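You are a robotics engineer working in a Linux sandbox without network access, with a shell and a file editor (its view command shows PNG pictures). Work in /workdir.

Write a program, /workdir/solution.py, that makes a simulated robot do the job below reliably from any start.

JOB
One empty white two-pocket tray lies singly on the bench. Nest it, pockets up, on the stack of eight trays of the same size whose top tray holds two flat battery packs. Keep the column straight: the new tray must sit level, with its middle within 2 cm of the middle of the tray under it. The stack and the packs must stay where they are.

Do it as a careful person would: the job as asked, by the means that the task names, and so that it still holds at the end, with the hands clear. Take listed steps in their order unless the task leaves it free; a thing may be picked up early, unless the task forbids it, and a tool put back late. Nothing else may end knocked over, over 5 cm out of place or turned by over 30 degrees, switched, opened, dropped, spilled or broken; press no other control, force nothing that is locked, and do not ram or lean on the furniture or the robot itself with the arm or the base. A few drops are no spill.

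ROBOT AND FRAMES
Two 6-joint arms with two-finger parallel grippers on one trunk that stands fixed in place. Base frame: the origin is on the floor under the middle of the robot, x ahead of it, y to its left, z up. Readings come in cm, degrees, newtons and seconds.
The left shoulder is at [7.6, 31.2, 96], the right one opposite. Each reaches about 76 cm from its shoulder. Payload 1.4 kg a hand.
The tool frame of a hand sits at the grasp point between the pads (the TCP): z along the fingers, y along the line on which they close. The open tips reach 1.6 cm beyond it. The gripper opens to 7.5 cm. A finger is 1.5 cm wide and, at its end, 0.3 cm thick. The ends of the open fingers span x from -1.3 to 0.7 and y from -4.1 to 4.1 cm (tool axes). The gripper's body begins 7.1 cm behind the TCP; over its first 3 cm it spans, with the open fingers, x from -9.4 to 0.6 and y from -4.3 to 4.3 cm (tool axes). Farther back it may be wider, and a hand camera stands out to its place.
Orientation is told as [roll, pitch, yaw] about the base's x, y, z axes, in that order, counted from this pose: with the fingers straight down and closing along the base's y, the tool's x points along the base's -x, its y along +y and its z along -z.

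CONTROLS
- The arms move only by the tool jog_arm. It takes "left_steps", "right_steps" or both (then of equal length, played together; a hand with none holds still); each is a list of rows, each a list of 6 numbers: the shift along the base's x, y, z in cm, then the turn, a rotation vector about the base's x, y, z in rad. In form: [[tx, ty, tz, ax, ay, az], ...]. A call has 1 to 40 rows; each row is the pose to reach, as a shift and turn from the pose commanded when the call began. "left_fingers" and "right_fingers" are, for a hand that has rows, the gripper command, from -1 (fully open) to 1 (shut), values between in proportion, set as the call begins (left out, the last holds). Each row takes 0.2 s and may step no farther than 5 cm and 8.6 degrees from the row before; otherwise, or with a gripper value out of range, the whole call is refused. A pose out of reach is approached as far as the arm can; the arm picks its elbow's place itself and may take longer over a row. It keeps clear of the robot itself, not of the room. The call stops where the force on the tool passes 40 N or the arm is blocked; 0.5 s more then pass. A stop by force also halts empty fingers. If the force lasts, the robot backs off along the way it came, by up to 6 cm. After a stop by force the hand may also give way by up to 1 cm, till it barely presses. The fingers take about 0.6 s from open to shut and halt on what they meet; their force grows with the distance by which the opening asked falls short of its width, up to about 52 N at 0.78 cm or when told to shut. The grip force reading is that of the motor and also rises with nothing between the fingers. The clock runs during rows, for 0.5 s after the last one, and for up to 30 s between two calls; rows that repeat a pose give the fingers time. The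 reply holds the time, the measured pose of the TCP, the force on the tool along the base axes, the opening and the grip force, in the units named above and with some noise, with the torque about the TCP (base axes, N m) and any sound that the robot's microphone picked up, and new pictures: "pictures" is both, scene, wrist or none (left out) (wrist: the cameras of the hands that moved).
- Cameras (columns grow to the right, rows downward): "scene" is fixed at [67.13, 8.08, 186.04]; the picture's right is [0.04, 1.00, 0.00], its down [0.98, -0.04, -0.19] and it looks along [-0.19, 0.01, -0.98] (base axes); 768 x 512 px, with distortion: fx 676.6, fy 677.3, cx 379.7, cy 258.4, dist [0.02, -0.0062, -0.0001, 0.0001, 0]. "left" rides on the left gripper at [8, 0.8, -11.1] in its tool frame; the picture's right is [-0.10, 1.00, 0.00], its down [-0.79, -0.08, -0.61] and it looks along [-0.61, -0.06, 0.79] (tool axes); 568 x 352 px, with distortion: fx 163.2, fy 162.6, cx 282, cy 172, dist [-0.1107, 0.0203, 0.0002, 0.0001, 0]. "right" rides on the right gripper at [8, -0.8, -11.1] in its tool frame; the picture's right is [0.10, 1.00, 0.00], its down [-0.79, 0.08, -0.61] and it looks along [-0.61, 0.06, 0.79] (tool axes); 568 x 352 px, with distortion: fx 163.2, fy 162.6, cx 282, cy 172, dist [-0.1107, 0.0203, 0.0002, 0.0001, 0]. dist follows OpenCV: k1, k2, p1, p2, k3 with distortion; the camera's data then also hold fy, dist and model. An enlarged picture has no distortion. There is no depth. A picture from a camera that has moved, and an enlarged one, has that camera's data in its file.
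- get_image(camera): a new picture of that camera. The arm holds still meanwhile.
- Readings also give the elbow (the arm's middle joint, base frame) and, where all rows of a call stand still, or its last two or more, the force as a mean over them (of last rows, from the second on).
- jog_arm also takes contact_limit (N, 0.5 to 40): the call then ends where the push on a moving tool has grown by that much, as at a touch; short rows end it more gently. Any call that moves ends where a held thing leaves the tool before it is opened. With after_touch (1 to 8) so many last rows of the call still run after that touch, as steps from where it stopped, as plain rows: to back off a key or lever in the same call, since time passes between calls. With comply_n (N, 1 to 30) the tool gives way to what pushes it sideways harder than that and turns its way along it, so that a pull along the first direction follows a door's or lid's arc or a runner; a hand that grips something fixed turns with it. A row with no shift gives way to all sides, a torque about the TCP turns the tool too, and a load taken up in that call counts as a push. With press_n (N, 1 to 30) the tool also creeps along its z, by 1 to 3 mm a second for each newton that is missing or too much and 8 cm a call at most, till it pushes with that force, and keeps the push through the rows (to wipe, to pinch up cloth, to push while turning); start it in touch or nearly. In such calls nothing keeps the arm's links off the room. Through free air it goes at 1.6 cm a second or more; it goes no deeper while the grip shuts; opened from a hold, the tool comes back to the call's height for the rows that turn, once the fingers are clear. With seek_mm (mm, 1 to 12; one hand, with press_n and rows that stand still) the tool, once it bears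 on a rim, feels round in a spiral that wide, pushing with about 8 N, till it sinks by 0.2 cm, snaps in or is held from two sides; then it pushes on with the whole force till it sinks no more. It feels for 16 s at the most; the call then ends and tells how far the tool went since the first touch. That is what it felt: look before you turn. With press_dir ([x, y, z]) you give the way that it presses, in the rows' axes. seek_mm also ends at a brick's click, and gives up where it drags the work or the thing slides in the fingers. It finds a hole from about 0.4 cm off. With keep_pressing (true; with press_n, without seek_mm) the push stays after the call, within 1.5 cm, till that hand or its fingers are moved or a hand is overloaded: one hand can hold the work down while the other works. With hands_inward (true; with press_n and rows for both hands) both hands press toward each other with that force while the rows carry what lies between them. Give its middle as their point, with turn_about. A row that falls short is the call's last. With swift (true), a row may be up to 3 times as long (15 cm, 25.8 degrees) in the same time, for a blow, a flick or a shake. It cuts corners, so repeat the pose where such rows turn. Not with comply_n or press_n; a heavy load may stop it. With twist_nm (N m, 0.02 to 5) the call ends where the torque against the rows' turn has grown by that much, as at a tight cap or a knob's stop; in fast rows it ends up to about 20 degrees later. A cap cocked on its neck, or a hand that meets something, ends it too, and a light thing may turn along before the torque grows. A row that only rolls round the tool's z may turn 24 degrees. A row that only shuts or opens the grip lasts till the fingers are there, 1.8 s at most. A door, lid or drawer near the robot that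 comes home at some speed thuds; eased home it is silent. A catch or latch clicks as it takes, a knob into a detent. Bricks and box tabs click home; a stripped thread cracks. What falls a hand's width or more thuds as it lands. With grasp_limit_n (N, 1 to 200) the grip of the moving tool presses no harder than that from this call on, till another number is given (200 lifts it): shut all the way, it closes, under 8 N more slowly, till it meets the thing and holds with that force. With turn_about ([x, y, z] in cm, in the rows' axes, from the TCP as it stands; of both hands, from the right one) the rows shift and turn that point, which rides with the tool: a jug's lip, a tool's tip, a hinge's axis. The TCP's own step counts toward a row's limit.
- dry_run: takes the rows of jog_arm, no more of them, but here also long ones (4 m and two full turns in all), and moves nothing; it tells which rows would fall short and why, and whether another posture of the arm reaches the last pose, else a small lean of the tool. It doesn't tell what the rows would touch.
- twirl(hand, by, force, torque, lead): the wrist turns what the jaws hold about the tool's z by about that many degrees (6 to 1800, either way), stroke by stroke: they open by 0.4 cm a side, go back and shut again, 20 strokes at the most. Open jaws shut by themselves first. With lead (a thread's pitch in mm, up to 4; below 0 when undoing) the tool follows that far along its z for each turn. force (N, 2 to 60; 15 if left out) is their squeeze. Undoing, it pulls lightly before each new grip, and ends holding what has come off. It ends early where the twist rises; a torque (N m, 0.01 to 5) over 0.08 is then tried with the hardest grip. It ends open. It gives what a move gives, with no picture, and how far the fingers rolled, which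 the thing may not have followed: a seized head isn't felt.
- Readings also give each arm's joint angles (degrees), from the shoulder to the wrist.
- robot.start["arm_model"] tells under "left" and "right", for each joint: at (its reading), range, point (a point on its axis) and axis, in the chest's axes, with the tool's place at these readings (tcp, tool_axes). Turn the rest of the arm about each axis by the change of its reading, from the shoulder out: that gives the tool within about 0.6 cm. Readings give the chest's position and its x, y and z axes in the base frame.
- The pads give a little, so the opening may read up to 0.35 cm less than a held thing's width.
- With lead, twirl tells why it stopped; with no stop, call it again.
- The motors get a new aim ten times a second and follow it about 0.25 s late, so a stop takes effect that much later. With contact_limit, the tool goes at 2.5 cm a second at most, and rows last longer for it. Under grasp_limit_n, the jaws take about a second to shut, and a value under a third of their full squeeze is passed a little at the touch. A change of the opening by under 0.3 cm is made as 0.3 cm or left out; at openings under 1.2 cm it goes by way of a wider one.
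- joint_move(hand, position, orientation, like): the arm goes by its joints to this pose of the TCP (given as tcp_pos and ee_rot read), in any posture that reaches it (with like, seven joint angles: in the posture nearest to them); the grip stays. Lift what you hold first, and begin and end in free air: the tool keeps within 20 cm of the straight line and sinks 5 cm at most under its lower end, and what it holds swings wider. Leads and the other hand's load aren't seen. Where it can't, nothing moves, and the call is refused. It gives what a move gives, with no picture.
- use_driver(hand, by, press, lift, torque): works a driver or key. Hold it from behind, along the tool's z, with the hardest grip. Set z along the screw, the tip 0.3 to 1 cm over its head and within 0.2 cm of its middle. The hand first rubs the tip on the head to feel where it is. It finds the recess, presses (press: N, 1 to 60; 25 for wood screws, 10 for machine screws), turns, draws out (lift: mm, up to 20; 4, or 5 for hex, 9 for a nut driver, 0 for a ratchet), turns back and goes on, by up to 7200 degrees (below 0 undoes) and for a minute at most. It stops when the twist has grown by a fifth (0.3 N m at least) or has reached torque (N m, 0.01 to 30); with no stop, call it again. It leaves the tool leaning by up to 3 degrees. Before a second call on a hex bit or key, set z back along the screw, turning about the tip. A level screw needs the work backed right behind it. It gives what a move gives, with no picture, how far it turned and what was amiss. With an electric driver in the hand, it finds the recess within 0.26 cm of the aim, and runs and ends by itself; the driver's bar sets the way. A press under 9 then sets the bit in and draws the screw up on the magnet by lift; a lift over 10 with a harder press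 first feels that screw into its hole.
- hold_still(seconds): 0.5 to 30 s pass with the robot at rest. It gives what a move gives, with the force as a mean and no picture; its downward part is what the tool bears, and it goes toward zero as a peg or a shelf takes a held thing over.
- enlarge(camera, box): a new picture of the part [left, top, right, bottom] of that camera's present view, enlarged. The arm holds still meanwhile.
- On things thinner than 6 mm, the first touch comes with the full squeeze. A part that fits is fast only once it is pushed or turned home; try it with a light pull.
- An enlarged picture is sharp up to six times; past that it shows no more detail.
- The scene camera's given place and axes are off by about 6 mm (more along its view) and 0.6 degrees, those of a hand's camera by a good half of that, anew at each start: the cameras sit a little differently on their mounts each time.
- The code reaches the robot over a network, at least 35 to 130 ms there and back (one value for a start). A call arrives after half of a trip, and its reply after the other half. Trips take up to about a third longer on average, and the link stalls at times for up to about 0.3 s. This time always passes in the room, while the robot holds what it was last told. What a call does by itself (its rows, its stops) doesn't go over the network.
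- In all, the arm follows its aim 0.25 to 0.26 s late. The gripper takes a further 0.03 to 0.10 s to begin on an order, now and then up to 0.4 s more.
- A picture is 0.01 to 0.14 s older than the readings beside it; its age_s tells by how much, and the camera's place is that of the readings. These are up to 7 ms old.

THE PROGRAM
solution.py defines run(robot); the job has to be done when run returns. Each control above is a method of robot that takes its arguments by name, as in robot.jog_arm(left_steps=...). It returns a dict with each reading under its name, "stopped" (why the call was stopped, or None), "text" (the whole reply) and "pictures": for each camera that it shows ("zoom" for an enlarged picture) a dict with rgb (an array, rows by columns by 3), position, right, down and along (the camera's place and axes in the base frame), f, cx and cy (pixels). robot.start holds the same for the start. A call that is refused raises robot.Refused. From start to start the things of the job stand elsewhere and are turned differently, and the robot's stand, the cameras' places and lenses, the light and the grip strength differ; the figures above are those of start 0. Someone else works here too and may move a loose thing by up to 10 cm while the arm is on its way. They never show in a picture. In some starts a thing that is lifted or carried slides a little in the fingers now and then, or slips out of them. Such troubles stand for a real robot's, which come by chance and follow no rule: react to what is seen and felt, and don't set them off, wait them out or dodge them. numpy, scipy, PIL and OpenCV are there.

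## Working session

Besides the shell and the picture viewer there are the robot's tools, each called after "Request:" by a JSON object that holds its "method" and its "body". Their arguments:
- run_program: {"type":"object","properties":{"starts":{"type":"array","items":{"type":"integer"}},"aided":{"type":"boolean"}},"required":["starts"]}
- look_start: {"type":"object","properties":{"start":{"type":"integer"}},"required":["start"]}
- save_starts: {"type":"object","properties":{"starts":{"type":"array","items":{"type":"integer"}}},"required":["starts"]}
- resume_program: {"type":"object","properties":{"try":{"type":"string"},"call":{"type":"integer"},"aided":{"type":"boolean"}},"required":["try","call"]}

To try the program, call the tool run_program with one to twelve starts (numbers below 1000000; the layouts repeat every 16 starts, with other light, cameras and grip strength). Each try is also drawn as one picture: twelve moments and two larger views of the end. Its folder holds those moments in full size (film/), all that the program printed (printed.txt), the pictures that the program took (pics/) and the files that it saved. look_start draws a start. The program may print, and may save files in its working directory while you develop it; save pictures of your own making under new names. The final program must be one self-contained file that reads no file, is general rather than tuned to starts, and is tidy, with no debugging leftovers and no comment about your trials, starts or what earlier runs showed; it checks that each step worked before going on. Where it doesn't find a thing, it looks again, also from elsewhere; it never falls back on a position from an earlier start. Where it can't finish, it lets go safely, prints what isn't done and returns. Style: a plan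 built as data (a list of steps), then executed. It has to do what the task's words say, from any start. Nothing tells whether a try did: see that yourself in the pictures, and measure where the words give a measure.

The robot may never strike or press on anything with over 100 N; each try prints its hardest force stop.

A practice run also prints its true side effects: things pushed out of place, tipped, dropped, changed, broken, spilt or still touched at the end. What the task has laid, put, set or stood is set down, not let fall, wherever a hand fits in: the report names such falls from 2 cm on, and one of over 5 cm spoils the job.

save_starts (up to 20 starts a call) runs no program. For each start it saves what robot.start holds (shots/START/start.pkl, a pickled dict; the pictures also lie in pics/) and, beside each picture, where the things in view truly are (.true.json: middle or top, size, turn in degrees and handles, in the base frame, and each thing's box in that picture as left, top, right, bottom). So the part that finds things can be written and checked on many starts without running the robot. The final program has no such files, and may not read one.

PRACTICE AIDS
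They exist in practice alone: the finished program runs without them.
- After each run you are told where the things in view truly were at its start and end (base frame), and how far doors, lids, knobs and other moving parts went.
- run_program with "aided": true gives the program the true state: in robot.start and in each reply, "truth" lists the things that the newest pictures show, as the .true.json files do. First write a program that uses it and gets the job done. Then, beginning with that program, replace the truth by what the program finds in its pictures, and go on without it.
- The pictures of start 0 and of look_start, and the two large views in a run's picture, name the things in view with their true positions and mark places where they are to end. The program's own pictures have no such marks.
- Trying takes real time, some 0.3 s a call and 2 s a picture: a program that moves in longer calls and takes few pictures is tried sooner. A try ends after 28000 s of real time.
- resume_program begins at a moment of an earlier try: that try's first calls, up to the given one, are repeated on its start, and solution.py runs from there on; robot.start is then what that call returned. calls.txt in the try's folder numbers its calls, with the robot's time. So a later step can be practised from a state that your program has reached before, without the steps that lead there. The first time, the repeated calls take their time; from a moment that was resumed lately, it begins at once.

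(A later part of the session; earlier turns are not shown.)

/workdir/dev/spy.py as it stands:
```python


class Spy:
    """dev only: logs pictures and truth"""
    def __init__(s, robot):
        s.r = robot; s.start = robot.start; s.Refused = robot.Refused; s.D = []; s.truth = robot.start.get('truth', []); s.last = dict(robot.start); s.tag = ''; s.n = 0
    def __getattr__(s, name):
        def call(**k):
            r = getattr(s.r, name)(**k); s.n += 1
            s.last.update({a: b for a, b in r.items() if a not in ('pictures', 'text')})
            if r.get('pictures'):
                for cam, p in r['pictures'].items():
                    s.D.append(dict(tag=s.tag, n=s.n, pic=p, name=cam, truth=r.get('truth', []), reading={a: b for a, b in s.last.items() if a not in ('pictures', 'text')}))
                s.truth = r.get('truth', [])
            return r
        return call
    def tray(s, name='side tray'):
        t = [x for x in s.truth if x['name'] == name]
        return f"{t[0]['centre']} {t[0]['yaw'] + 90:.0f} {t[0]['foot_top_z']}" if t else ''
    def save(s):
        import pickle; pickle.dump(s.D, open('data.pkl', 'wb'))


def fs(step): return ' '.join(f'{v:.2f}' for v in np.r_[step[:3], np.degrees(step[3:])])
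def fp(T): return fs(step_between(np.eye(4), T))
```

```bash
cd /workdir; cut -c1-190 runs/013_start0/notes.txt; echo; cut -c1-190 runs/013_start5/notes.txt
```

```text
stack 46 5 56.91 -19.08 85.71 0.08 -0.72 -1.64 [0.13 0.15]
bench 1.0 5 62.21 26.91 76.71 -0.46 -0.61 0.20 [0. 0.]
truth [60.7, 27.2, 76.8] 0 [76.0, 77.7]
sight 1.0 3 -1.21 0.33 0.69 1.86 -1.35 -0.39
sight 1.0 3 -0.18 -0.17 0.07 -0.25 0.01 -0.00
pinch 0.9 0.83 -0.04 -0.17 -0.24 0.17 0.33 0.19
pinch 0.6 0.83 -0.06 -0.03 -0.06 0.04 0.07 -0.02
pinch 0.3 0.86 -0.05 -0.04 -0.19 0.01 0.21 0.08
pinch 0.0 1.12 -0.28 0.08 -0.36 0.16 0.70 -0.03
pinch -0.15 1.12 -0.27 0.02 -0.41 0.08 0.76 -0.21
sight 1.0 2 0.03 -0.05 0.08 -0.02 -0.24 -0.21
stack 46 5 56.91 -19.08 85.71 0.05 -0.73 -1.63 [0.13 0.15]
bench 1.0 5 51.93 10.97 76.50 -0.07 -0.86 -1.84 [0. 0.]
truth [50.4, 11.3, 76.8] -2 [76.0, 77.7]
sight 1.0 3 -1.38 1.96 0.96 2.14 -0.47 1.65
sight 0.5 1 -0.02 -0.20 -0.27 -0.66 0.16 -0.04
>> Could not reach for the tray: the tray is no longer where it was seen.
stack 46 5 56.91 -19.08 85.71 0.03 -0.73 -1.63 [0.13 0.15]
bench 1.0 5 57.28 9.60 76.58 0.20 -0.60 -2.10 [0. 0.]
truth [55.7, 9.9, 76.8] -2 [76.0, 77.7]
sight 1.0 3 -1.13 -0.08 0.99 0.76 -1.96 -0.40
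sight 1.0 3 -0.32 -0.13 0.08 -0.29 0.04 0.03
pinch 0.9 0.83 -0.28 0.06 -0.38 0.44 0.62 0.05
pinch 0.6 0.83 -0.03 -0.04 -0.03 -0.03 -0.06 -0.10
pinch 0.3 0.83 -0.24 0.04 -0.23 0.15 0.34 -0.24
pinch 0.0 1.12 -0.20 0.05 -0.27 0.14 0.35 0.14
pinch -0.15 1.12 -0.17 0.04 -0.27 0.17 0.15 0.18
sight 1.0 2 0.05 0.04 0.05 0.10 -0.41 -0.37
stack 46 5 56.91 -19.08 85.71 0.04 -0.73 -1.64 [0.14 0.15]
bench 1.0 5 51.63 10.54 76.49 -0.02 -0.84 -2.14 [0. 0.]
truth [50.1, 10.9, 76.8] -2 [76.0, 77.7]
sight 1.0 3 -1.38 1.95 0.93 2.11 -0.46 1.64
sight 0.83 3 -0.14 -0.08 0.04 -0.07 -0.14 -0.16
pinch 0.9 0.83 0.06 0.08 0.02 0.16 -0.19 0.11
pinch 0.6 0.83 0.04 0.14 -0.23 0.26 0.17 -0.16
pinch 0.3 1.12 0.11 0.09 -0.18 -0.05 -0.06 -0.01
pinch 0.15 0.83 0.14 0.12 -0.23 0.00 -0.10 -0.06
pinch -0.15 1.12 -0.13 -0.39 -0.66 -0.91 0.43 -0.22
pinch -0.3 1.12 -0.27 -0.73 -1.50 -1.61 0.46 0.07
sight 1.0 2 0.82 0.13 0.55 0.13 -1.93 0.05
>> Could not lift the tray: stopped in row 2 (right hand): the held thing left the tool; the commanded pose is now the measured one.
stack 46 5 56.91 -19.08 85.71 0.04 -0.73 -1.64 [0.14 0.15]
bench 1.0 5 52.12 10.71 76.48 -0.03 -0.84 -2.18 [0. 0.]
truth [50.6, 11.1, 76.8] -2 [76.0, 77.7]
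sight 1.0 3 -1.42 1.98 0.93 2.12 -0.62 1.63
sight 0.92 3 -0.12 -0.06 0.01 -0.05 0.02 -0.25
pinch 0.9 0.79 -0.15 -0.12 -0.51 -0.63 0.39 -0.14
pinch 0.6 0.83 -0.17 -0.14 -0.55 -0.54 0.43 -0.07
pinch 0.3 0.83 -0.19 -0.18 -0.83 -0.67 0.52 0.06
pinch 0.0 1.12 -0.12 -0.21 -0.78 -0.68 0.48 0.08
pinch -0.15 1.12 -0.07 -0.30 -1.02 -0.80 0.48 0.25
sight 1.0 2 0.55 0.49 0.35 0.03 -1.36 -1.67
  m 44 0.11 chg -0.19 0.18 0.10 -0.01 -2.35 0.27 | rel -5.68 29.96 3.45 0.03 -2.54 0.44 | [50.6, 11.4, 90.7] -1 [89.2, 92.3] 1.12
  m 39 0.11 chg -0.10 0.48 0.48 0.94 0.97 0.23 | rel -0.08 0.50 3.00 0.78 1.50 0.27 | [55.4, -18.2, 90.3] -2 [88.8, 91.7] 1.12
  m 39 0.1 chg 0.08 -0.02 -0.04 0.05 -0.13 0.02 | rel 0.32 -0.11 1.02 -0.05 -0.26 0.01 | [55.7, -18.8, 88.3] -2 [87.4, 89.2] 1.12
  m 39 0.1 chg 0.05 -0.21 0.02 -0.02 -0.00 -0.26 | rel 0.16 -0.21 0.88 -0.18 0.17 -0.19 | [55.6, -18.9, 88.2] -2 [87.2, 89.1] 1.12
  m 39 0.1 chg 0.00 -0.04 0.02 -0.00 -0.02 0.01 | rel 0.12 -0.03 1.18 0.12 -0.19 -0.09 | [55.5, -18.7, 88.4] -2 [87.5, 89.4] 1.12
down
  m 39 0.1 chg 0.02 0.08 0.06 0.01 -0.09 0.07 | rel -0.16 -0.08 0.22 -0.07 0.32 -0.05 | [55.3, -18.8, 87.5] -2 [86.5, 88.5] 1.12
  m 39 0.11 chg 0.01 -0.06 0.10 -0.04 -0.26 -0.11 | rel -0.04 -0.05 0.06 -0.11 0.23 -0.06 | [55.4, -18.8, 87.3] -2 [86.4, 88.3] 1.12
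stack 46 5 56.85 -19.12 87.06 -0.11 -0.77 -1.70 [0. 0.]
at stack 1.0 5 -0.04 -0.05 0.04 -0.20 -0.09 -0.06 [0. 0.]
truth [55.4, -18.8, 87.3] -2 [86.4, 88.2]
>> The tray is nested on the stack.

stack 46 5 49.32 -18.22 84.87 0.78 1.14 -2.35 [0.14 0.14]
bench 1.0 5 43.88 20.30 75.99 -0.35 0.71 -0.51 [0. 0.]
truth [44.7, 19.7, 76.8] 0 [76.0, 77.7]
sight 1.0 3 0.77 -0.71 -0.75 -0.59 2.62 3.71
sight 0.92 3 0.29 -0.02 0.01 0.15 0.16 -0.33
pinch 0.9 0.83 0.02 -0.20 -0.25 -0.49 0.10 -0.12
pinch 0.6 0.83 0.06 -0.07 -0.59 -0.45 0.11 -0.01
pinch 0.3 1.12 -0.04 -0.13 -0.59 -0.46 0.11 0.16
pinch 0.15 1.12 -0.34 -0.78 -1.09 -1.84 0.77 0.07
sight 1.0 2 0.39 0.38 0.55 0.40 -1.68 0.41
  m 41 0.1 chg 0.04 0.33 0.41 -0.18 -1.37 0.31 | rel -6.89 38.56 2.69 -0.12 -1.48 0.07 | [44.7, 19.9, 90.4] -2 [89.1, 91.7] 1.12
  m 40 0.14 chg 0.09 -0.85 -0.01 -1.17 0.68 1.26 | rel 0.17 -0.53 3.53 -0.55 0.39 1.52 | [50.6, -19.3, 90.8] 0 [89.6, 92.0] 1.12
  m 40 0.13 chg 0.04 -0.13 0.03 -0.04 -0.09 -0.24 | rel 0.02 -0.20 0.77 -0.14 0.18 -0.46 | [50.4, -18.9, 88.1] -2 [87.0, 89.1] 1.12
  m 40 0.13 chg -0.00 0.01 0.01 -0.05 0.01 -0.02 | rel 0.22 0.01 1.16 0.10 -0.07 -0.24 | [50.6, -18.7, 88.5] -2 [87.5, 89.4] 1.12
down
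  m 40 0.13 chg -0.01 0.08 0.05 0.07 -0.16 0.05 | rel -0.15 -0.05 0.11 -0.01 0.20 -0.22 | [50.3, -18.8, 87.4] -2 [86.4, 88.4] 1.12
stack 46 5 49.21 -18.26 86.19 0.58 0.76 -2.52 [0. 0.]
at stack 1.0 5 -0.14 -0.03 0.02 -0.14 -0.37 -0.17 [0. 0.]
truth [50.3, -18.7, 87.3] -2 [86.4, 88.2]
>> The tray is nested on the stack.
```

```bash
cd /workdir/dev && ls && cat build.sh && cat p4_hand.py && cat p5_job.py
```

```text
build.sh
devtail.py
e1.py
e2.py
e3.py
e4.py
e5.py
e6.py
e7.py
e8.py
fitsec.py
items.pkl
kin.py
lib0.py
mont.py
p1_vision.py
p2_search.py
p3_arm.py
p4_hand.py
p5_job.py
show.py
spy.py
t1.py
t2.py
t3.py
t4.py
t5.py
t6.py
t7.py
v0.py
#!/bin/bash
cd /workdir/dev
if [ "$1" = final ]; then cat p1_vision.py p2_search.py p3_arm.py p4_hand.py p5_job.py | grep -v "^ *note(" > ../solution.py
else cat p1_vision.py p2_search.py p3_arm.py p4_hand.py p5_job.py spy.py devtail.py $1 > ../solution.py; fi
python3 -m py_compile ../solution.py; wc -l ../solution.py


class Hand:
    """One arm, steered by its readings."""

    SILHOUETTE = [[x, side * y, z] for side in (-1, 1)      # of the gripper in its own camera
                  for x, y, z in [(0.7, 4.2, 1.8), (1.5, 7.3, -6.5), (0, 3.5, -10.5)]]

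    def __init__(self, robot, name, reading, parking):
        self.robot, self.name, self.reading, self.parking = robot, name, reading, parking
        chest = pose(reading["chest position"], np.transpose(reading["chest axes"]))
        self.reach = Reach(reading["arm_model"][name], chest)
        self.command = self.pose        # the soft joints keep the arm a little off it

    @property
    def pose(self):
        rotation = Rotation.from_euler("xyz", self.reading[f"{self.name}_ee_rot"], degrees=True)
        return pose(self.reading[f"{self.name}_tcp_pos"], rotation.as_matrix() @ DOWNWARD)

    @property
    def opening(self):
        return self.reading[f"{self.name}_gripper_width"]

    @property
    def parked(self):
        return within(step_between(self.pose, self.parking), 3, 10)

    def jog(self, step, stride=2.0, pause=0, opening=None, **options):
        """Shifts the command by the step, easing in and out."""
        count = max(np.linalg.norm(step[:3]) / stride, np.degrees(np.linalg.norm(step[3:])) / 5)
        count = int(np.clip(np.ceil(count), 1, 40 - pause))
        shares = (1 - np.cos(np.pi * np.arange(1, count + 1) / count)) / 2
        options[f"{self.name}_steps"] = np.outer(np.r_[shares, np.ones(pause)], step).tolist()
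        if opening is not None:
            options[f"{self.name}_fingers"] = float(1 - 2 * opening / FULL_OPENING)
        try:
            self.reading.update(self.robot.jog_arm(**options))
        except self.robot.Refused as refusal:
            raise Setback(f"a move of the {self.name} arm was refused: {refusal}") from refusal
        if self.reading["stopped"]:
            self.command = self.pose
            raise Setback(self.reading["stopped"])
        self.command = nudged(self.command, step)

    def move(self, target, **options):
        self.jog(step_between(self.pose, target), **options)

    def settle(self, target, shift=0.1, angle_deg=0.3, tries=4, **options):
        """Moves until the readings agree with the target."""
        for _ in range(tries):
            self.move(target, **options)
            if within(step_between(self.pose, target), shift, angle_deg):
                return

    def rest_at(self, target):
        """Commands the target with no allowance for a load, which then rests on what is below."""
        self.jog(step_between(self.command, target), stride=0.3)

    def set_fingers(self, opening):
        self.jog(np.zeros(6), pause=3, opening=opening)

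    def look(self):
        view = View(self.robot.get_image(camera=self.name)["pictures"][self.name])
        view.hide(apply(self.pose, self.SILHOUETTE))
        return view


# ------------------------------------------------------------------------------------ job

WALL = 0.7                          # inset of the middle of the rim's wall
TIPS = 0.3                          # the fingertips' height where they span the flange too
OVER_FLANGE = (1.0, 1.7)            # the openings of such a grip; on the wall alone it is less
EMPTY = 0.5                         # the fingers hold nothing below this opening
ASTRIDE = 3.6                       # the opening with which they come down over the rim
CAMERA = (8.9, 0.0, -12.3)          # the middle of a hand's camera in the tool's frame
GAP = 4.0                           # kept between the stack and what passes beside it
LIFT = 2.0                          # of a tray carried over the bench
OVER = 3.0                          # above its seat, as the tray comes over the stack
SEAT_DEPTH = HEIGHT - PITCH
ROUNDS = 10


def shifted(T, x=0.0, y=0.0, z=0.0):
    return nudged(T, np.array([x, y, z, 0, 0, 0]))


def levelled(T, foot):
    return pose([T[0, 3], T[1, 3], foot], yaw=yaw_of(T))


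def rim_grip(side_deg, lean_deg):
    """The tool's pose in the tray's frame as it pinches the middle of the near short rim."""
    lean = np.radians(lean_deg)
    height = TIPS + 1.6 * np.cos(lean) + 0.3 * np.sin(lean)
    return pose([WALL - HALF[0], 0, height], tool_axes(side_deg, lean_deg))


def hover_over(hand, target):
    """A pose in reach from which the hand's camera sees the tray, or None."""
    choices = (shifted(target, x=-back, z=10.0) for back in (0, 3, 6, 9))
    return next((T for T in choices if hand.reach.covers(shifted(T, x=1))), None)


def fit_from_hand(view, guess, swing_deg, shift):
    """The tray as a hand's camera sees it, which may point off by the swing."""
    lever = guess[:3, 3] - view.origin
    swing = np.r_[np.cross(np.eye(3), lever).T, np.eye(3)] * np.radians(swing_deg)
    return fit_tray(view, guess, np.c_[swing, spread(shift, 0.6 * shift, 0.3, 1.5 * shift)], Outline)


class Job:
    """What is known of the scene, and the steps that change it. Poses are the scene camera's."""

    def __init__(self, robot):
        self.robot = robot
        reading = dict(robot.start)
        self.left = Hand(robot, "left", reading, pose([25, 45, 98], DOWNWARD))
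        self.right = Hand(robot, "right", reading, pose([22, -38, 102], DOWNWARD))
        self.overview = None
        self.stack = None           # the pose of its top tray
        self.tray = None
        self.sighted = None         # the tray's pose as the hand's own camera has it
        self.hold = None            # the tray's pose in the frame of the hand that holds it
        self.origin = None          # where that hand took it from

    # What follows from the poses.

    @property
    def seat(self):
        return self.stack @ pose([0, 0, PITCH])

    @property
    def bench(self):
        return self.stack[2, 3] - (STACKED - 1) * PITCH

    @property
    def seated(self):
        """Whether all four corners have sunk into the tray below."""
        offset = inverse(self.seat) @ self.tray
        return (np.abs(corners(offset)[:, 2]).max() < 0.65 * SEAT_DEPTH
                and np.linalg.norm(offset[:2, 3]) < 1.0)

    def above_stack(self, T):
        offset = (inverse(self.seat) @ T)[:3, 3]
        return offset[2] > -1.5 and (np.abs(offset[:2]) < HALF).all()

    def in_base(self, T):
        return shifted(T, z=BENCH - self.bench)

    def beside_stack(self, T):
        """T, moved to the left as far as it takes to keep the gap."""
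        nearest = apply(inverse(self.stack), corners(T))[:, 1].min()
        return shifted(T, y=max(HALF[1] + GAP - nearest, 0))

    def way_up(self, T):
        """The tray's way from T to a level pose higher than the stack."""
        lifted = shifted(T, z=LIFT)
        if not self.above_stack(T):
            lifted = self.beside_stack(lifted)
        high = pose([*lifted[:2, 3], self.seat[2, 3] + OVER], self.seat[:3, :3])
        return [shifted(T, z=LIFT), lifted, high if self.above_stack(T) else self.beside_stack(high)]

    def workable(self, hand, grip, poses):
        """Whether the hand can take the tray at the first pose and bring it to the others."""
        tools = [self.in_base(T) @ grip for T in poses]
        camera = apply(inverse(self.stack) @ poses[0] @ grip, CAMERA)
        clearance = np.linalg.norm(np.r_[np.abs(camera[:2]) - HALF, camera[2] - HEIGHT].clip(0))
        return (clearance > GAP and hand.reach.covers(*(shifted(T, x=1) for T in tools))
                and hover_over(hand, tools[0]) is not None)

    def nesting_grip(self, T):
        poses = [T, *self.way_up(T), shifted(self.seat, z=OVER), self.seat]
        grips = (rim_grip(90, lean) for lean in (30, 36))
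        return next((grip for grip in grips if self.workable(self.right, grip, poses)), None)

    def handover_place(self):
        for back in (5, 7, 9):
            place = self.beside_stack(levelled(shifted(self.stack, x=-back), self.bench))
            if self.nesting_grip(shifted(place, x=0.3, y=0.7)) is not None:
                return place
        raise Setback("the right hand reaches no place beside the stack")

    def fetching_grip(self, place):
        for side, lean in ((-90, 0), (-90, 15), (-90, 30), (90, 0)):
            if self.workable(self.left, rim_grip(side, lean), [self.tray, place]):
                return rim_grip(side, lean)
        raise Setback("the tray lies out of reach")

    # Looking.

    def zoom(self, T, margin=2.5):
        box = self.overview.box_round(np.r_[corners(T, margin), corners(T, margin, 4.0)])
        if min(box[2] - box[0], box[3] - box[1]) < 20:
            return self.overview
        return View(self.robot.enlarge(camera="scene", box=box)["pictures"]["zoom"])

    def best_fit(self, guesses, doubt, margin):
        """The best supported of the fits to a close view, fitted again to a closer one."""
        view = self.zoom(guesses[0], margin)
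        fit = max((fit_tray(view, guess, doubt, Section) for guess in guesses),
                  key=lambda fit: fit.found.sum())
        return fit_tray(self.zoom(fit.pose), fit.pose, spread(0.3, 0.5, 0.6, 0.6), Section)

    def stack_in_view(self):
        places = packed_tray_places(self.overview, BENCH + (STACKED - 1) * PITCH)
        fit = self.best_fit(places, spread(1.5, 1.0, 0.7, 2.0), margin=6)
        note('stack', fit.found.sum(), fit.sides, fp(fit.pose), darkness(self.overview, fit.pose).round(2))
        packed = darkness(self.overview, fit.pose).min() > 0.04
        return fit.pose if fit.share > 0.7 and fit.sides >= 4 and packed else None

    def tray_on_bench(self):
        for place in empty_tray_places(self.overview, self.bench):
            fit = fit_tray(self.overview, place, spread(1.0, 0.3, 0.5, 2.0), Outline)
            if fit.share > 0.75 and fit.sides >= 3:
                fit = fit_tray(self.zoom(fit.pose), fit.pose, spread(0.4, 0.5, 0.7, 0.7), Section)
                note('bench', round(fit.share, 2), fit.sides, fp(fit.pose), darkness(self.overview, fit.pose).round(2))
                if fit.share > 0.7:
                    return levelled(fit.pose, self.bench)
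        return None

    def tray_at_stack(self):
        """The tray where it lies on the stack or leans against it."""
        guesses = [self.seat @ pose([x, y, 0.2]) for y in (0, 4, 8, 12) for x in (0, -4)]
        for slope in np.radians([8, 16, 24, 32, 40]):
            foot = HALF[1] + min(2 * HALF[1] * np.cos(slope), STACKED * PITCH / np.tan(slope))
            middle = [foot - HALF[1] * np.cos(slope), HALF[1] * np.sin(slope) - STACKED * PITCH]
            guesses += [self.seat @ pose([x, *middle], turn([-slope, 0, 0])) for x in (0, -4, -8)]
        for near, margin in ((guesses[:1], 2.5), (guesses[4:] + guesses[:4], 22)):
            fit = self.best_fit(near, spread(1.5, 0.5, 2.5, 3.0), margin)
            note('at stack', round(fit.share, 2), fit.sides, fp(inverse(self.seat) @ fit.pose), darkness(self.overview, fit.pose).round(2))
            if fit.share > 0.7 and fit.sides >= 4 and darkness(self.overview, fit.pose).max() < 0.04:
                return fit.pose
        return None

    def tray_from_hand(self):
        """Looks over the bench with the left hand's camera."""
        for y in (45, 25):
            self.left.move(pose([28, y, 104], tool_axes(-90)), stride=3)
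            view = self.left.look()
            for place in empty_tray_places(view, BENCH):
                fit = fit_from_hand(view, place, 3.0, 2.0)
                note('lookout', round(fit.share, 2), fit.sides, fp(fit.pose))
                if fit.share > 0.8 and fit.sides >= 3:
                    return levelled(fit.pose, self.bench)
        return None

    def survey(self):
        """Finds the stack and the tray, with both arms out of the way."""
        self.park()
        self.overview = View(self.robot.get_image(camera="scene")["pictures"]["scene"])
        stack = self.stack_in_view()
        if stack is None and self.stack is None:
            raise Setback("the stack with the two packs was not found")
        searches = [self.tray_on_bench, self.tray_at_stack, self.tray_from_hand]
        if stack is None:
            searches[:2] = searches[1::-1]
        else:
            self.stack = stack
        self.tray = next((T for T in (search() for search in searches) if T is not None), None)
        note('truth', self.robot.tray())
        if self.tray is None:
            raise Setback("the empty tray was not found")

    def sight(self, hand, swing_deg, shift):
        fit = fit_from_hand(hand.look(), self.sighted, swing_deg, shift)
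        note('sight', round(fit.share, 2), fit.sides, fs(step_between(self.sighted, fit.pose)))
        if fit.share < 0.75 or fit.sides < 2:
            raise Setback("the tray is no longer where it was seen")
        self.sighted = fit.pose

    def measure(self, hand, shift):
        """Measures the held tray, which may also have slid in the fingers."""
        view = self.zoom(self.tray)
        fit = fit_tray(view, self.tray, spread(shift, 0.7 * shift, 2 * shift, 2 * shift), Section)
        if fit.found.sum() < 26:
            wide = fit_tray(view, self.tray, spread(1.5, 1.2, 4.0, 4.0), Section)
            fit = max(fit, wide, key=lambda fit: fit.found.sum())
        note('  m', fit.found.sum(), round(fit.doubt, 2), 'chg', fs(step_between(self.tray, fit.pose)), '| rel', fp(inverse(self.seat) @ fit.pose), '|', self.robot.tray(), hand.opening)
        if fit.found.sum() < 18 or fit.sides < 3:
            raise Setback("the held tray was lost from sight")
        self.tray, self.hold = fit.pose, inverse(hand.pose) @ fit.pose

    # Moving.

    def park(self):
        for hand in (self.right, self.left):
            if not hand.parked:
                hand.move(hand.parking, stride=3)

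    def follow(self, hand):
        if hand.opening < EMPTY:
            raise Setback("the tray slipped out of the fingers")
        self.tray = hand.pose @ self.hold

    def bring(self, hand, T, **options):
        hand.settle(T @ inverse(self.hold), **options)
        self.follow(hand)

    def approach(self, hand, grip):
        self.sighted = self.in_base(self.tray)
        hand.settle(hover_over(hand, self.sighted @ grip), tries=2, stride=3, opening=ASTRIDE)
        self.sight(hand, swing_deg=3.0, shift=1.2)
        hand.settle(shifted(self.sighted @ grip, z=3.2), tries=3)
        self.sight(hand, swing_deg=0.7, shift=0.3)

    def pinch(self, hand, grip):
        """Closes a little lower each time, until the opening shows that the flange is held too."""
        height, on_flange = 0.9, False
        while height > -1.3:
            hand.settle(shifted(self.sighted @ grip, z=height), angle_deg=0.5, contact_limit=20)
            hand.set_fingers(0)
            note('pinch', round(height, 2), hand.opening, fs(step_between(hand.pose, hand.command)))
            width = hand.opening
            if width > OVER_FLANGE[1] or (width < EMPTY and height < 0.5):
                break
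            if width > OVER_FLANGE[0] and on_flange:
                self.sight(hand, swing_deg=1.0, shift=0.7)
                self.origin, self.hold = self.tray, inverse(hand.pose) @ self.tray
                return
            on_flange = width > OVER_FLANGE[0]
            height -= 0.15 if on_flange else 0.3 if width > EMPTY else 0.8
            hand.set_fingers(ASTRIDE)
        raise Setback("the fingers did not get hold of the rim")

    def carry_to(self, hand, place):
        start, step = self.tray, step_between(self.tray, place)
        self.bring(hand, shifted(start, z=LIFT), tries=2)
        for share in np.linspace(0, 1, 2 + int(np.degrees(np.linalg.norm(step[3:])) / 15)):
            self.bring(hand, self.beside_stack(shifted(nudged(start, share * step), z=LIFT)), tries=1)

    def set_down(self, hand, place):
        self.bring(hand, shifted(place, z=0.6), tries=3)
        hand.rest_at(place @ inverse(self.hold))
        self.follow(hand)

    def lift(self, hand):
        for T in self.way_up(self.tray):
            self.bring(hand, T, shift=0.3, angle_deg=0.7, tries=2, stride=1.5)
        self.measure(hand, 1.0)

    def carry_over_stack(self, hand):
        self.bring(hand, self.way_up(self.tray)[-1], tries=1)
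        self.bring(hand, shifted(self.seat, z=OVER), tries=2, stride=1.5)
        self.measure(hand, 0.6)

    def align(self, hand, target):
        for _ in range(4):
            self.bring(hand, target, shift=0.05, angle_deg=0.12)
            self.measure(hand, 0.3)
            error = np.abs(corners(self.tray) - corners(target)).max(axis=0)
            if (error < (0.2, 0.12, 0.35)).all():
                return

    def work_in(self, hand):
        """Eases the tray that rests on the rim toward its seat; True once it has sunk in."""
        for _ in range(7):
            self.follow(hand)
            self.measure(hand, 0.3)
            if self.seated:
                return True
            step = 2 * step_between(self.tray, self.seat) * [1, 1, 0, 0, 0, 1]
            step = np.clip(step, *np.outer([-1, 1], [0.5, 0.5, 0, 0, 0, np.radians(1)]))
            hand.jog(step_between(hand.pose, nudged(self.tray, step) @ inverse(self.hold)), stride=0.2)
        return False

    def lower_into_stack(self, hand):
        for x, y in ((0.1, 0.0), (0.2, 0.1), (0.0, -0.1), (0.2, -0.15), (-0.1, 0.15)):
            aim = self.seat @ pose([x, y, 0])
            self.align(hand, shifted(aim, z=1.0))
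            hand.jog(np.array([0, 0, -0.8, 0, 0, 0]), stride=0.3)
            hand.rest_at(aim @ inverse(self.hold))
            note('down')
            if self.work_in(hand):
                return
        raise Setback("the tray would not sink into the one below")

    def let_go(self, hand):
        hand.rest_at(hand.pose)
        hand.set_fingers(ASTRIDE)
        self.hold = None
        if hand.opening < OVER_FLANGE[1]:
            raise Setback("the fingers did not open")

    def withdraw(self, hand):
        hand.move(shifted(hand.pose, z=3.5))
        hand.move(shifted(hand.pose, x=-3, z=max(93 - hand.pose[2, 3], 2)))
        hand.move(hand.parking, stride=3)

    def recover(self):
        """Sets down what is still held and takes the hands away."""
        for hand in (self.left, self.right):
            if hand.parked:
                continue
            if self.hold is not None and hand.opening > EMPTY:
                place = self.seat if self.above_stack(self.tray) else self.origin
                with suppress(Setback):
                    self.bring(hand, pose([*place[:2, 3], self.tray[2, 3]], place[:3, :3]), tries=1)
                    self.set_down(hand, place)
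            for step in (self.let_go, self.withdraw):
                with suppress(Setback):
                    step(hand)


def plan(job):
    """The steps that bring the tray, as it lies now, nearer to its seat: (name, action, arguments)."""
    grip = job.nesting_grip(job.tray)
    if grip is not None:
        hand = job.right
        carrying = [("lift the tray", job.lift, [hand]),
                    ("carry it over the stack", job.carry_over_stack, [hand]),
                    ("lower it into the stack", job.lower_into_stack, [hand])]
    else:
        hand, place = job.left, job.handover_place()
        grip = job.fetching_grip(place)
        carrying = [("carry the tray into the right hand's reach", job.carry_to, [hand, place]),
                    ("set it down there", job.set_down, [hand, place])]
    return [("reach for the tray", job.approach, [hand, grip]),
            ("pinch its rim", job.pinch, [hand, grip]),
            *carrying,
            ("let go", job.let_go, [hand]),
            ("take the hand away", job.withdraw, [hand])]


def run(robot):
    job = Job(robot)
    for rounds_left in range(ROUNDS, -1, -1):
        name = "look at the bench"
        try:
            job.survey()
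            if job.seated:
                print("The tray is nested on the stack.")
                return
            if rounds_left:
                for name, action, arguments in plan(job):
                    action(*arguments)
        except Setback as setback:
            print(f"Could not {name}: {setback}.")
            job.recover()
    print("Not done: the tray is not nested on the stack.")
```

```bash
cd /workdir/dev && cat p1_vision.py && cat p3_arm.py && cat spy.py devtail.py
```

```text
"""Nest the single empty tray on the stack whose top tray holds the two battery packs.

Units are cm and radians. A pose is a 4 x 4 matrix in the base frame. A tray's frame sits in
the middle of its underside, x along its length (away from the robot) and z up.
"""
from contextlib import suppress
from dataclasses import dataclass

import cv2
import numpy as np
from scipy import ndimage
from scipy.spatial.transform import Rotation

# The tray.
HALF = np.array([17.0, 12.75])      # half its length and width
HEIGHT = 1.7
PITCH = 1.3                         # from one nested tray to the next
FLANGE = (0.0, 0.42)                # (inset from the outline, height) of the outer flange,
SHOULDER = (0.38, 1.65)             # of the rim's outer top edge
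CREST = (0.6, 1.68)                 # and of the middle of the rim's top
RIM = np.array([                    # its cross-section from the outside in: inset, height, shade
    [-0.01, 0.46, 0.81], [0.20, 0.46, 0.81], [0.27, 0.50, 0.58], [0.33, 1.51, 0.65],
    [0.46, 1.68, 1.07], [0.78, 1.71, 1.07], [0.85, 1.48, 0.75], [0.95, 1.29, 0.89],
    [1.13, 1.29, 1.03], [1.25, 1.19, 0.81], [1.39, 0.31, 0.83], [1.54, 0.16, 0.93],
    [2.00, 0.16, 0.95]])
RIB = np.array([                    # the divider's, from its middle out: distance, height, shade
    [0.00, 1.25, 1.03], [0.34, 1.27, 1.00], [0.48, 0.95, 0.65], [0.80, 0.26, 0.93],
    [1.30, 0.16, 0.98]])
STACKED = 8
BENCH = 76.0                        # nominal; the fits measure the true heights


# ------------------------------------------------------------------------------- geometry

def turn(vector):
    return Rotation.from_rotvec(vector).as_matrix()


def pose(position=(0, 0, 0), rotation=None, yaw=0.0):
    T = np.eye(4)
    T[:3, :3] = turn([0, 0, yaw]) if rotation is None else rotation
    T[:3, 3] = position
    return T


def apply(T, points):
    return np.asarray(points, float) @ T[:3, :3].T + T[:3, 3]


def inverse(T):
    return np.linalg.inv(T)


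def nudged(T, step):
    """T shifted by step[:3] and turned about its own origin by step[3:], in base axes."""
    return pose(T[:3, 3] + step[:3], turn(step[3:]) @ T[:3, :3])


def step_between(A, B):
    """The step with nudged(A, step) == B."""
    return np.r_[B[:3, 3] - A[:3, 3], Rotation.from_matrix(B[:3, :3] @ A[:3, :3].T).as_rotvec()]


def yaw_of(T):
    return np.arctan2(T[1, 0], T[0, 0])


def tilt_of(T):
    return np.arccos(np.clip(T[2, 2], -1, 1))


def corners(T, margin=0.0, height=0.0):
    a, b = HALF + margin
    return apply(T, [[a, b, height], [-a, b, height], [-a, -b, height], [a, -b, height]])


def spread(shift, rise, tilt_deg, yaw_deg):
    """Columns: the one-sigma steps by which a guessed pose may be off."""
    return np.diag([shift, shift, rise, *np.radians([tilt_deg, tilt_deg, yaw_deg])])


def unit(v):
    return v / np.linalg.norm(v, axis=-1, keepdims=True)


# --------------------------------------------------------------------------------- vision

class View:
    """A picture with its camera."""

    def __init__(self, picture):
        self.rgb = np.asarray(picture["rgb"])
        self.origin = np.array(picture["position"], float)
        axes = np.array([picture["right"], picture["down"], picture["along"]], float)
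        self.axes = Rotation.from_matrix(axes).as_matrix()
        self.focal = np.array([picture["f"], picture.get("fy", picture["f"])], float)
        self.centre = np.array([picture["cx"], picture["cy"]], float)
        self.dist = np.array(picture.get("dist", np.zeros(5)), float)
        self.grey = self.rgb.astype(np.float32).mean(axis=2)
        self.blue = self.rgb[..., 2].astype(np.float32)     # parts trays best from bench and floor

    def project(self, points):
        local = (points - self.origin) @ self.axes.T
        depth = np.where(local[..., 2] > 0.5, local[..., 2], np.nan)
        x, y = local[..., 0] / depth, local[..., 1] / depth
        k1, k2, p1, p2, k3 = self.dist
        r2 = x * x + y * y
        gain = 1 + r2 * (k1 + r2 * (k2 + r2 * k3))
        gain = np.where(gain > 0.6, gain, np.nan)
        bent = np.stack([x * gain + 2 * p1 * x * y + p2 * (r2 + 2 * x * x),
                         y * gain + 2 * p2 * x * y + p1 * (r2 + 2 * y * y)], axis=-1)
        return bent * self.focal + self.centre

    def sample(self, image, points):
        """The image's values where the points show; NaN outside the picture."""
        pixels = np.nan_to_num(self.project(points), nan=-9.0).clip(-9, 9999).astype(np.float32)
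        grid = pixels.reshape(len(pixels), -1, 2)
        values = cv2.remap(image, grid, None, cv2.INTER_LINEAR,
                           borderMode=cv2.BORDER_CONSTANT, borderValue=np.nan)
        return values.reshape(points.shape[:-1])

    def hide(self, points):
        """Leaves out the part of the picture that the points span."""
        mask = np.zeros(self.grey.shape, np.uint8)
        cv2.fillConvexPoly(mask, cv2.convexHull(self.project(points).astype(np.int32)), 1)
        self.grey[mask > 0] = self.blue[mask > 0] = np.nan

    def box_round(self, points):
        pixels = self.project(points)
        size = self.rgb.shape[1::-1]
        low, high = np.nanmin(pixels, axis=0), np.nanmax(pixels, axis=0)
        return [int(v) for v in (*np.clip(low, 0, size), *np.clip(high, 0, size))]


def tray_pieces(length=2.8):
    """The tray's four sides and its divider, cut into short straight pieces."""
    middles, outward, side = [], [], []
    for index, (axis, sign) in enumerate([(0, 1), (0, -1), (1, 1), (1, -1), (0, 0)]):
        span = HALF[1 - axis] - 1.5
        count = round(2 * span / length)
        for along in (np.arange(count) + 0.5) * 2 * span / count - span:
            middle, normal = np.zeros(3), np.zeros(3)
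            middle[axis], middle[1 - axis] = sign * HALF[axis], along
            normal[axis] = sign or 1
            middles.append(middle)
            outward.append(normal)
            side.append(index)
    return np.array(middles), np.array(outward), np.array(side)


PIECES, OUTWARD, SIDE = tray_pieces()
DIVIDER = SIDE == 4
UP = np.array([0.0, 0.0, 1.0])
GRAIN = 0.04                        # spacing of the samples across a piece


def pocket_points(sign):
    x, y = np.meshgrid(sign * np.linspace(1.2, HALF[0] - 1.8, 30),
                       np.linspace(-1, 1, 44) * (HALF[1] - 1.8))
    return np.stack([x, y, np.full_like(x, 0.5)], axis=-1)


POCKETS = np.stack([pocket_points(-1), pocket_points(1)])


def on_rim(where):
    return PIECES - where[0] * OUTWARD + where[1] * UP


class Outline:
    """The tray's border against anything darker."""

    @staticmethod
    def points(eye):
        ray = on_rim(SHOULDER) - eye
        slope = (ray * OUTWARD).sum(axis=1) / np.maximum(-ray[:, 2], 0.1)
        hidden = slope * (SHOULDER[1] - FLANGE[1]) > SHOULDER[0] - FLANGE[0]
        return np.where(hidden[:, None], on_rim(SHOULDER), on_rim(FLANGE))

    @staticmethod
    def response(profiles, pixels, angles):
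        rows = []
        for profile, size in zip(np.minimum(profiles, 0.8), pixels / GRAIN):
            fall = -ndimage.gaussian_filter1d(profile, size, order=1) * size * 2.5
            inside = ndimage.minimum_filter1d(profile, int(3 * size) + 1)
            rows.append(fall * (np.roll(inside, int(3.5 * size)) > 0.42))
        return np.where(DIVIDER[:, None], np.nan, np.array(rows) / 0.25)

    channel = "blue"


class Section:
    """The light and dark bands of the rim and the divider, which show against white trays too."""

    channel = "grey"

    @staticmethod
    def points(eye):
        return np.where(DIVIDER[:, None], PIECES + RIB[0, 1] * UP, on_rim(CREST))

    @staticmethod
    def look(on_divider, angle):
        """(offset from the crest, shade) across a piece, seen along a ray that slants outward."""
        if on_divider:
            path = np.r_[RIB[::-1] * [-1, 1, 1], RIB[1:]] - [0, RIB[0, 1], 0]
        else:
            path = RIM[::-1] * [-1, 1, 1] + [CREST[0], -CREST[1], 0]
        steps = np.linspace(0, len(path) - 1, 12 * len(path))
        out, up, shade = (np.interp(steps, np.arange(len(path)), column) for column in path.T)
        offset = out * np.cos(angle) + up * np.sin(angle)
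        if angle > 0:
            seen = offset >= np.maximum.accumulate(offset)
        else:
            seen = offset <= np.minimum.accumulate(offset[::-1])[::-1]
        return offset[seen], shade[seen]

    @staticmethod
    def edges(shades, pixel):
        sigma = np.hypot(0.05, 0.5 * pixel) / GRAIN
        return np.tanh(ndimage.gaussian_filter1d(shades, sigma, order=1) * sigma * 2.5 / 0.2)

    @classmethod
    def response(cls, profiles, pixels, angles):
        span = np.arange(-50, 51) * GRAIN
        rows = []
        for profile, pixel, angle, on_divider in zip(profiles, pixels, angles, DIVIDER):
            offset, shade = cls.look(on_divider, angle)
            inside = (span > offset[0]) & (span < offset[-1] - 0.1 - pixel)
            drawn = ndimage.gaussian_filter1d(np.interp(span, offset, shade), 0.7 * pixel / GRAIN)
            model = cls.edges(drawn, pixel) * inside
            matt = ndimage.grey_opening(np.nan_to_num(profile), size=3)      # without thin glints
            seen = cls.edges(matt, pixel)
            energy = ndimage.correlate1d(seen ** 2, inside * 1.0) + 0.15 * model @ model
            match = ndimage.correlate1d(seen, model) / np.sqrt(energy * (model @ model))
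            lit = ndimage.uniform_filter1d(matt, 9) > 0.55
            rows.append(np.where(np.isfinite(profile), 2.0 * match.clip(0) ** 2 * lit, np.nan))
        return np.array(rows)


@dataclass
class Fit:
    pose: np.ndarray
    found: np.ndarray               # for each piece, whether it shows where the pose puts it
    visible: np.ndarray             # and whether it lies in the picture
    residual: np.ndarray
    doubt: float                    # how far a corner may be off

    @property
    def share(self):
        return self.found.sum() / max((self.visible | self.found).sum(), 1)

    @property
    def sides(self):
        return int((np.bincount(SIDE, self.found) >= 2).sum())


def scan(view, T, feature, reach):
    """How well each piece's feature shows at each offset, and how a step moves the pieces."""
    image = getattr(view, feature.channel)
    floor = view.sample(image, apply(T, POCKETS))
    level = np.nanpercentile(floor, 50) if np.isfinite(floor).any() else 255.0
    points = apply(T, feature.points(apply(inverse(T), view.origin)))
    along = np.cross(UP, OUTWARD) @ T[:3, :3].T
    across = unit(np.cross(along, view.origin - points))
    count = int((reach + 2.0) / GRAIN)
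    offsets = np.arange(-count, count + 1) * GRAIN
    grid = (points[:, None, None] + offsets[:, None, None] * across[:, None, None]
            + np.linspace(-1.3, 1.3, 14)[:, None] * along[:, None, None])
    profiles = view.sample(image, grid).mean(axis=2) / max(level, 1.0)
    pixel = np.linalg.norm(points - view.origin, axis=1) / view.focal[0]
    local = across @ T[:3, :3]
    angles = np.arctan2(local[:, 2], (local * OUTWARD).sum(axis=1))
    return (offsets, feature.response(profiles, pixel, angles),
            np.c_[across, np.cross(points - T[:3, 3], across)])


def likeliest_step(offsets, response, jacobian, doubt):
    """Random search, narrowing down, for the step that puts most pieces on their feature."""
    random = np.random.default_rng(0)
    effect = jacobian @ doubt
    scale = np.linalg.norm(effect, axis=1).mean()
    merit = np.nan_to_num(response).clip(0, 1.5)
    trials = 1.2 * random.standard_normal((30000, doubt.shape[1]))
    for blur in (0.16, 0.1, 0.06, 0.035, 0.02):
        width = max(blur * scale / GRAIN, 1.0)
        table = ndimage.gaussian_filter1d(ndimage.maximum_filter1d(merit, int(width) * 2 + 1, axis=1),
                                          width, axis=1)
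        columns = np.rint((trials @ effect.T - offsets[0]) / GRAIN).astype(int)
        score = table[np.arange(len(table)), columns.clip(0, len(offsets) - 1)].sum(axis=1)
        best = trials[np.argsort(0.12 * (trials ** 2).sum(axis=1) - score)[:150]]
        trials = np.repeat(best, 50, axis=0)
        trials[1:] += 2 * blur * random.standard_normal(trials[1:].shape)
    return doubt @ best[0]


def nearest_peaks(offsets, response, window):
    """The offset of each piece's strongest feature within the window; NaN where there is none."""
    values = np.nan_to_num(response)
    peak = (values > 0.35) & (values >= np.roll(values, 1, 1)) & (values > np.roll(values, -1, 1))
    peak &= np.abs(offsets) <= window[:, None]
    column = np.argmax(values * peak, axis=1).clip(1, len(offsets) - 2)
    before, top, after = (values[np.arange(len(values)), column + k] for k in (-1, 0, 1))
    fine = 0.5 * (after - before) / np.maximum(2 * top - before - after, 1e-6)
    return np.where(peak.any(axis=1), offsets[column] + GRAIN * fine, np.nan)


def fit_tray(view, guess, doubt, feature):
    """The pose near the guess at which the picture shows a tray."""
    T = guess
    for part in (1.0, 0.3):
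        jacobian = scan(view, T, feature, 0.0)[2]
        reach = 3 * part * np.linalg.norm(jacobian @ doubt, axis=1).max()
        T = nudged(T, likeliest_step(*scan(view, T, feature, min(reach, 10.0)), part * doubt))
    pixel = np.linalg.norm(apply(T, PIECES) - view.origin, axis=1) / view.focal[0]
    noise = 0.02 + 0.15 * pixel
    prior = np.linalg.inv(doubt @ doubt.T)
    for width in (6, 4, 3, 2, 2, 2):
        offsets, response, jacobian = scan(view, T, feature, 0.6)
        residual = nearest_peaks(offsets, response, 0.1 + width * noise)
        error = np.nan_to_num(residual)
        weight = np.isfinite(residual) / (noise ** 2 + (error / width * 1.5) ** 2)
        normal = jacobian.T @ (weight[:, None] * jacobian) + prior
        T = nudged(T, np.linalg.solve(normal, jacobian.T @ (weight * error) + prior @ step_between(T, guess)))
    variance = np.diag(np.linalg.inv(normal))
    return Fit(T, np.abs(np.nan_to_num(residual, nan=9.0)) < 3.5 * noise,
               np.isfinite(response[:, len(offsets) // 2]), residual,
               np.sqrt(variance[:3].sum() + HALF[0] ** 2 * variance[3:].sum()))


# ----------------------------------------------------------------------------------- arms

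DOWNWARD = np.diag([-1.0, 1.0, -1.0])       # the tool's axes where its orientation reads zero
FULL_OPENING = 7.5


class Setback(Exception):
    """A step did not work as it should."""


def tool_axes(yaw_deg, lean_deg=0.0):
    """Fingers down, leaning away from the side of the hand's camera."""
    return turn([0, 0, np.radians(yaw_deg)]) @ turn([0, -np.radians(lean_deg), 0]) @ DOWNWARD


def within(step, shift, angle_deg):
    return np.linalg.norm(step[:3]) <= shift and np.linalg.norm(step[3:]) <= np.radians(angle_deg)


class Reach:
    """An arm's kinematics, to tell which poses it can take with room to spare."""

    SPARE = np.radians([3, 3, 10, 4, 4, 5])

    def __init__(self, model, chest):
        joints = [i for i, (low, high) in enumerate(model["range"]) if high > low]
        self.home = np.radians(model["at"])[joints]
        self.low, self.high = np.radians(model["range"])[joints].T + np.outer([1, -1], self.SPARE)
        self.points = apply(chest, model["point"])[joints]
        self.axes = unit(np.array(model["axis"])[joints] @ chest[:3, :3].T)
        axes = Rotation.from_matrix(np.transpose(model["tool_axes"])).as_matrix()
        self.tool = chest @ pose(model["tcp"], axes)

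    def forward(self, angles):
        T, points, axes = np.eye(4), [], []
        turns = turn(self.axes * (angles - self.home)[:, None])
        for point, axis, rotation in zip(self.points, self.axes, turns):
            points.append(apply(T, point))
            axes.append(T[:3, :3] @ axis)
            T = T @ pose(point - rotation @ point, rotation)
        T = T @ self.tool
        return T, np.c_[np.cross(axes, T[:3, 3] - points), axes].T

    def solve(self, target):
        angles, scale = self.home, np.array([1, 1, 1, 20, 20, 20])
        for _ in range(40):
            T, jacobian = self.forward(angles)
            error = step_between(T, target)
            if within(error, 0.05, 0.2):
                return angles
            J = jacobian * scale[:, None]
            change = np.linalg.solve(J.T @ J + 0.5 * np.eye(len(angles)), J.T @ (error * scale))
            angles = np.clip(angles + change / max(1, np.abs(change).max() / 0.3), self.low, self.high)
        return None

    def covers(self, *targets):
        return all(self.solve(target) is not None for target in targets)


class Spy:
    """dev only: logs pictures and truth"""
    def __init__(s, robot):
        s.r = robot; s.start = robot.start; s.Refused = robot.Refused; s.D = []; s.truth = robot.start.get('truth', []); s.last = dict(robot.start); s.tag = ''; s.n = 0
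    def __getattr__(s, name):
        def call(**k):
            r = getattr(s.r, name)(**k); s.n += 1
            s.last.update({a: b for a, b in r.items() if a not in ('pictures', 'text')})
            if r.get('pictures'):
                for cam, p in r['pictures'].items():
                    s.D.append(dict(tag=s.tag, n=s.n, pic=p, name=cam, truth=r.get('truth', []), reading={a: b for a, b in s.last.items() if a not in ('pictures', 'text')}))
                s.truth = r.get('truth', [])
            return r
        return call
    def tray(s, name='side tray'):
        t = [x for x in s.truth if x['name'] == name]
        return f"{t[0]['centre']} {t[0]['yaw'] + 90:.0f} {t[0]['foot_top_z']}" if t else ''
    def save(s):
        import pickle; pickle.dump(s.D, open('data.pkl', 'wb'))


def fs(step): return ' '.join(f'{v:.2f}' for v in np.r_[step[:3], np.degrees(step[3:])])
def fp(T): return fs(step_between(np.eye(4), T))


def note(*a): LOG.append(' '.join(str(x) for x in a))
LOG = []
_run = run
_print = print
def print(*a): _print(*a); note('>>', *a)
def run(robot):
    import warnings; warnings.simplefilter('ignore')
    robot = Spy(robot)
    try: _run(robot)
    finally:
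        robot.save(); open('notes.txt', 'w').write('\n'.join(LOG) + '\n')
```

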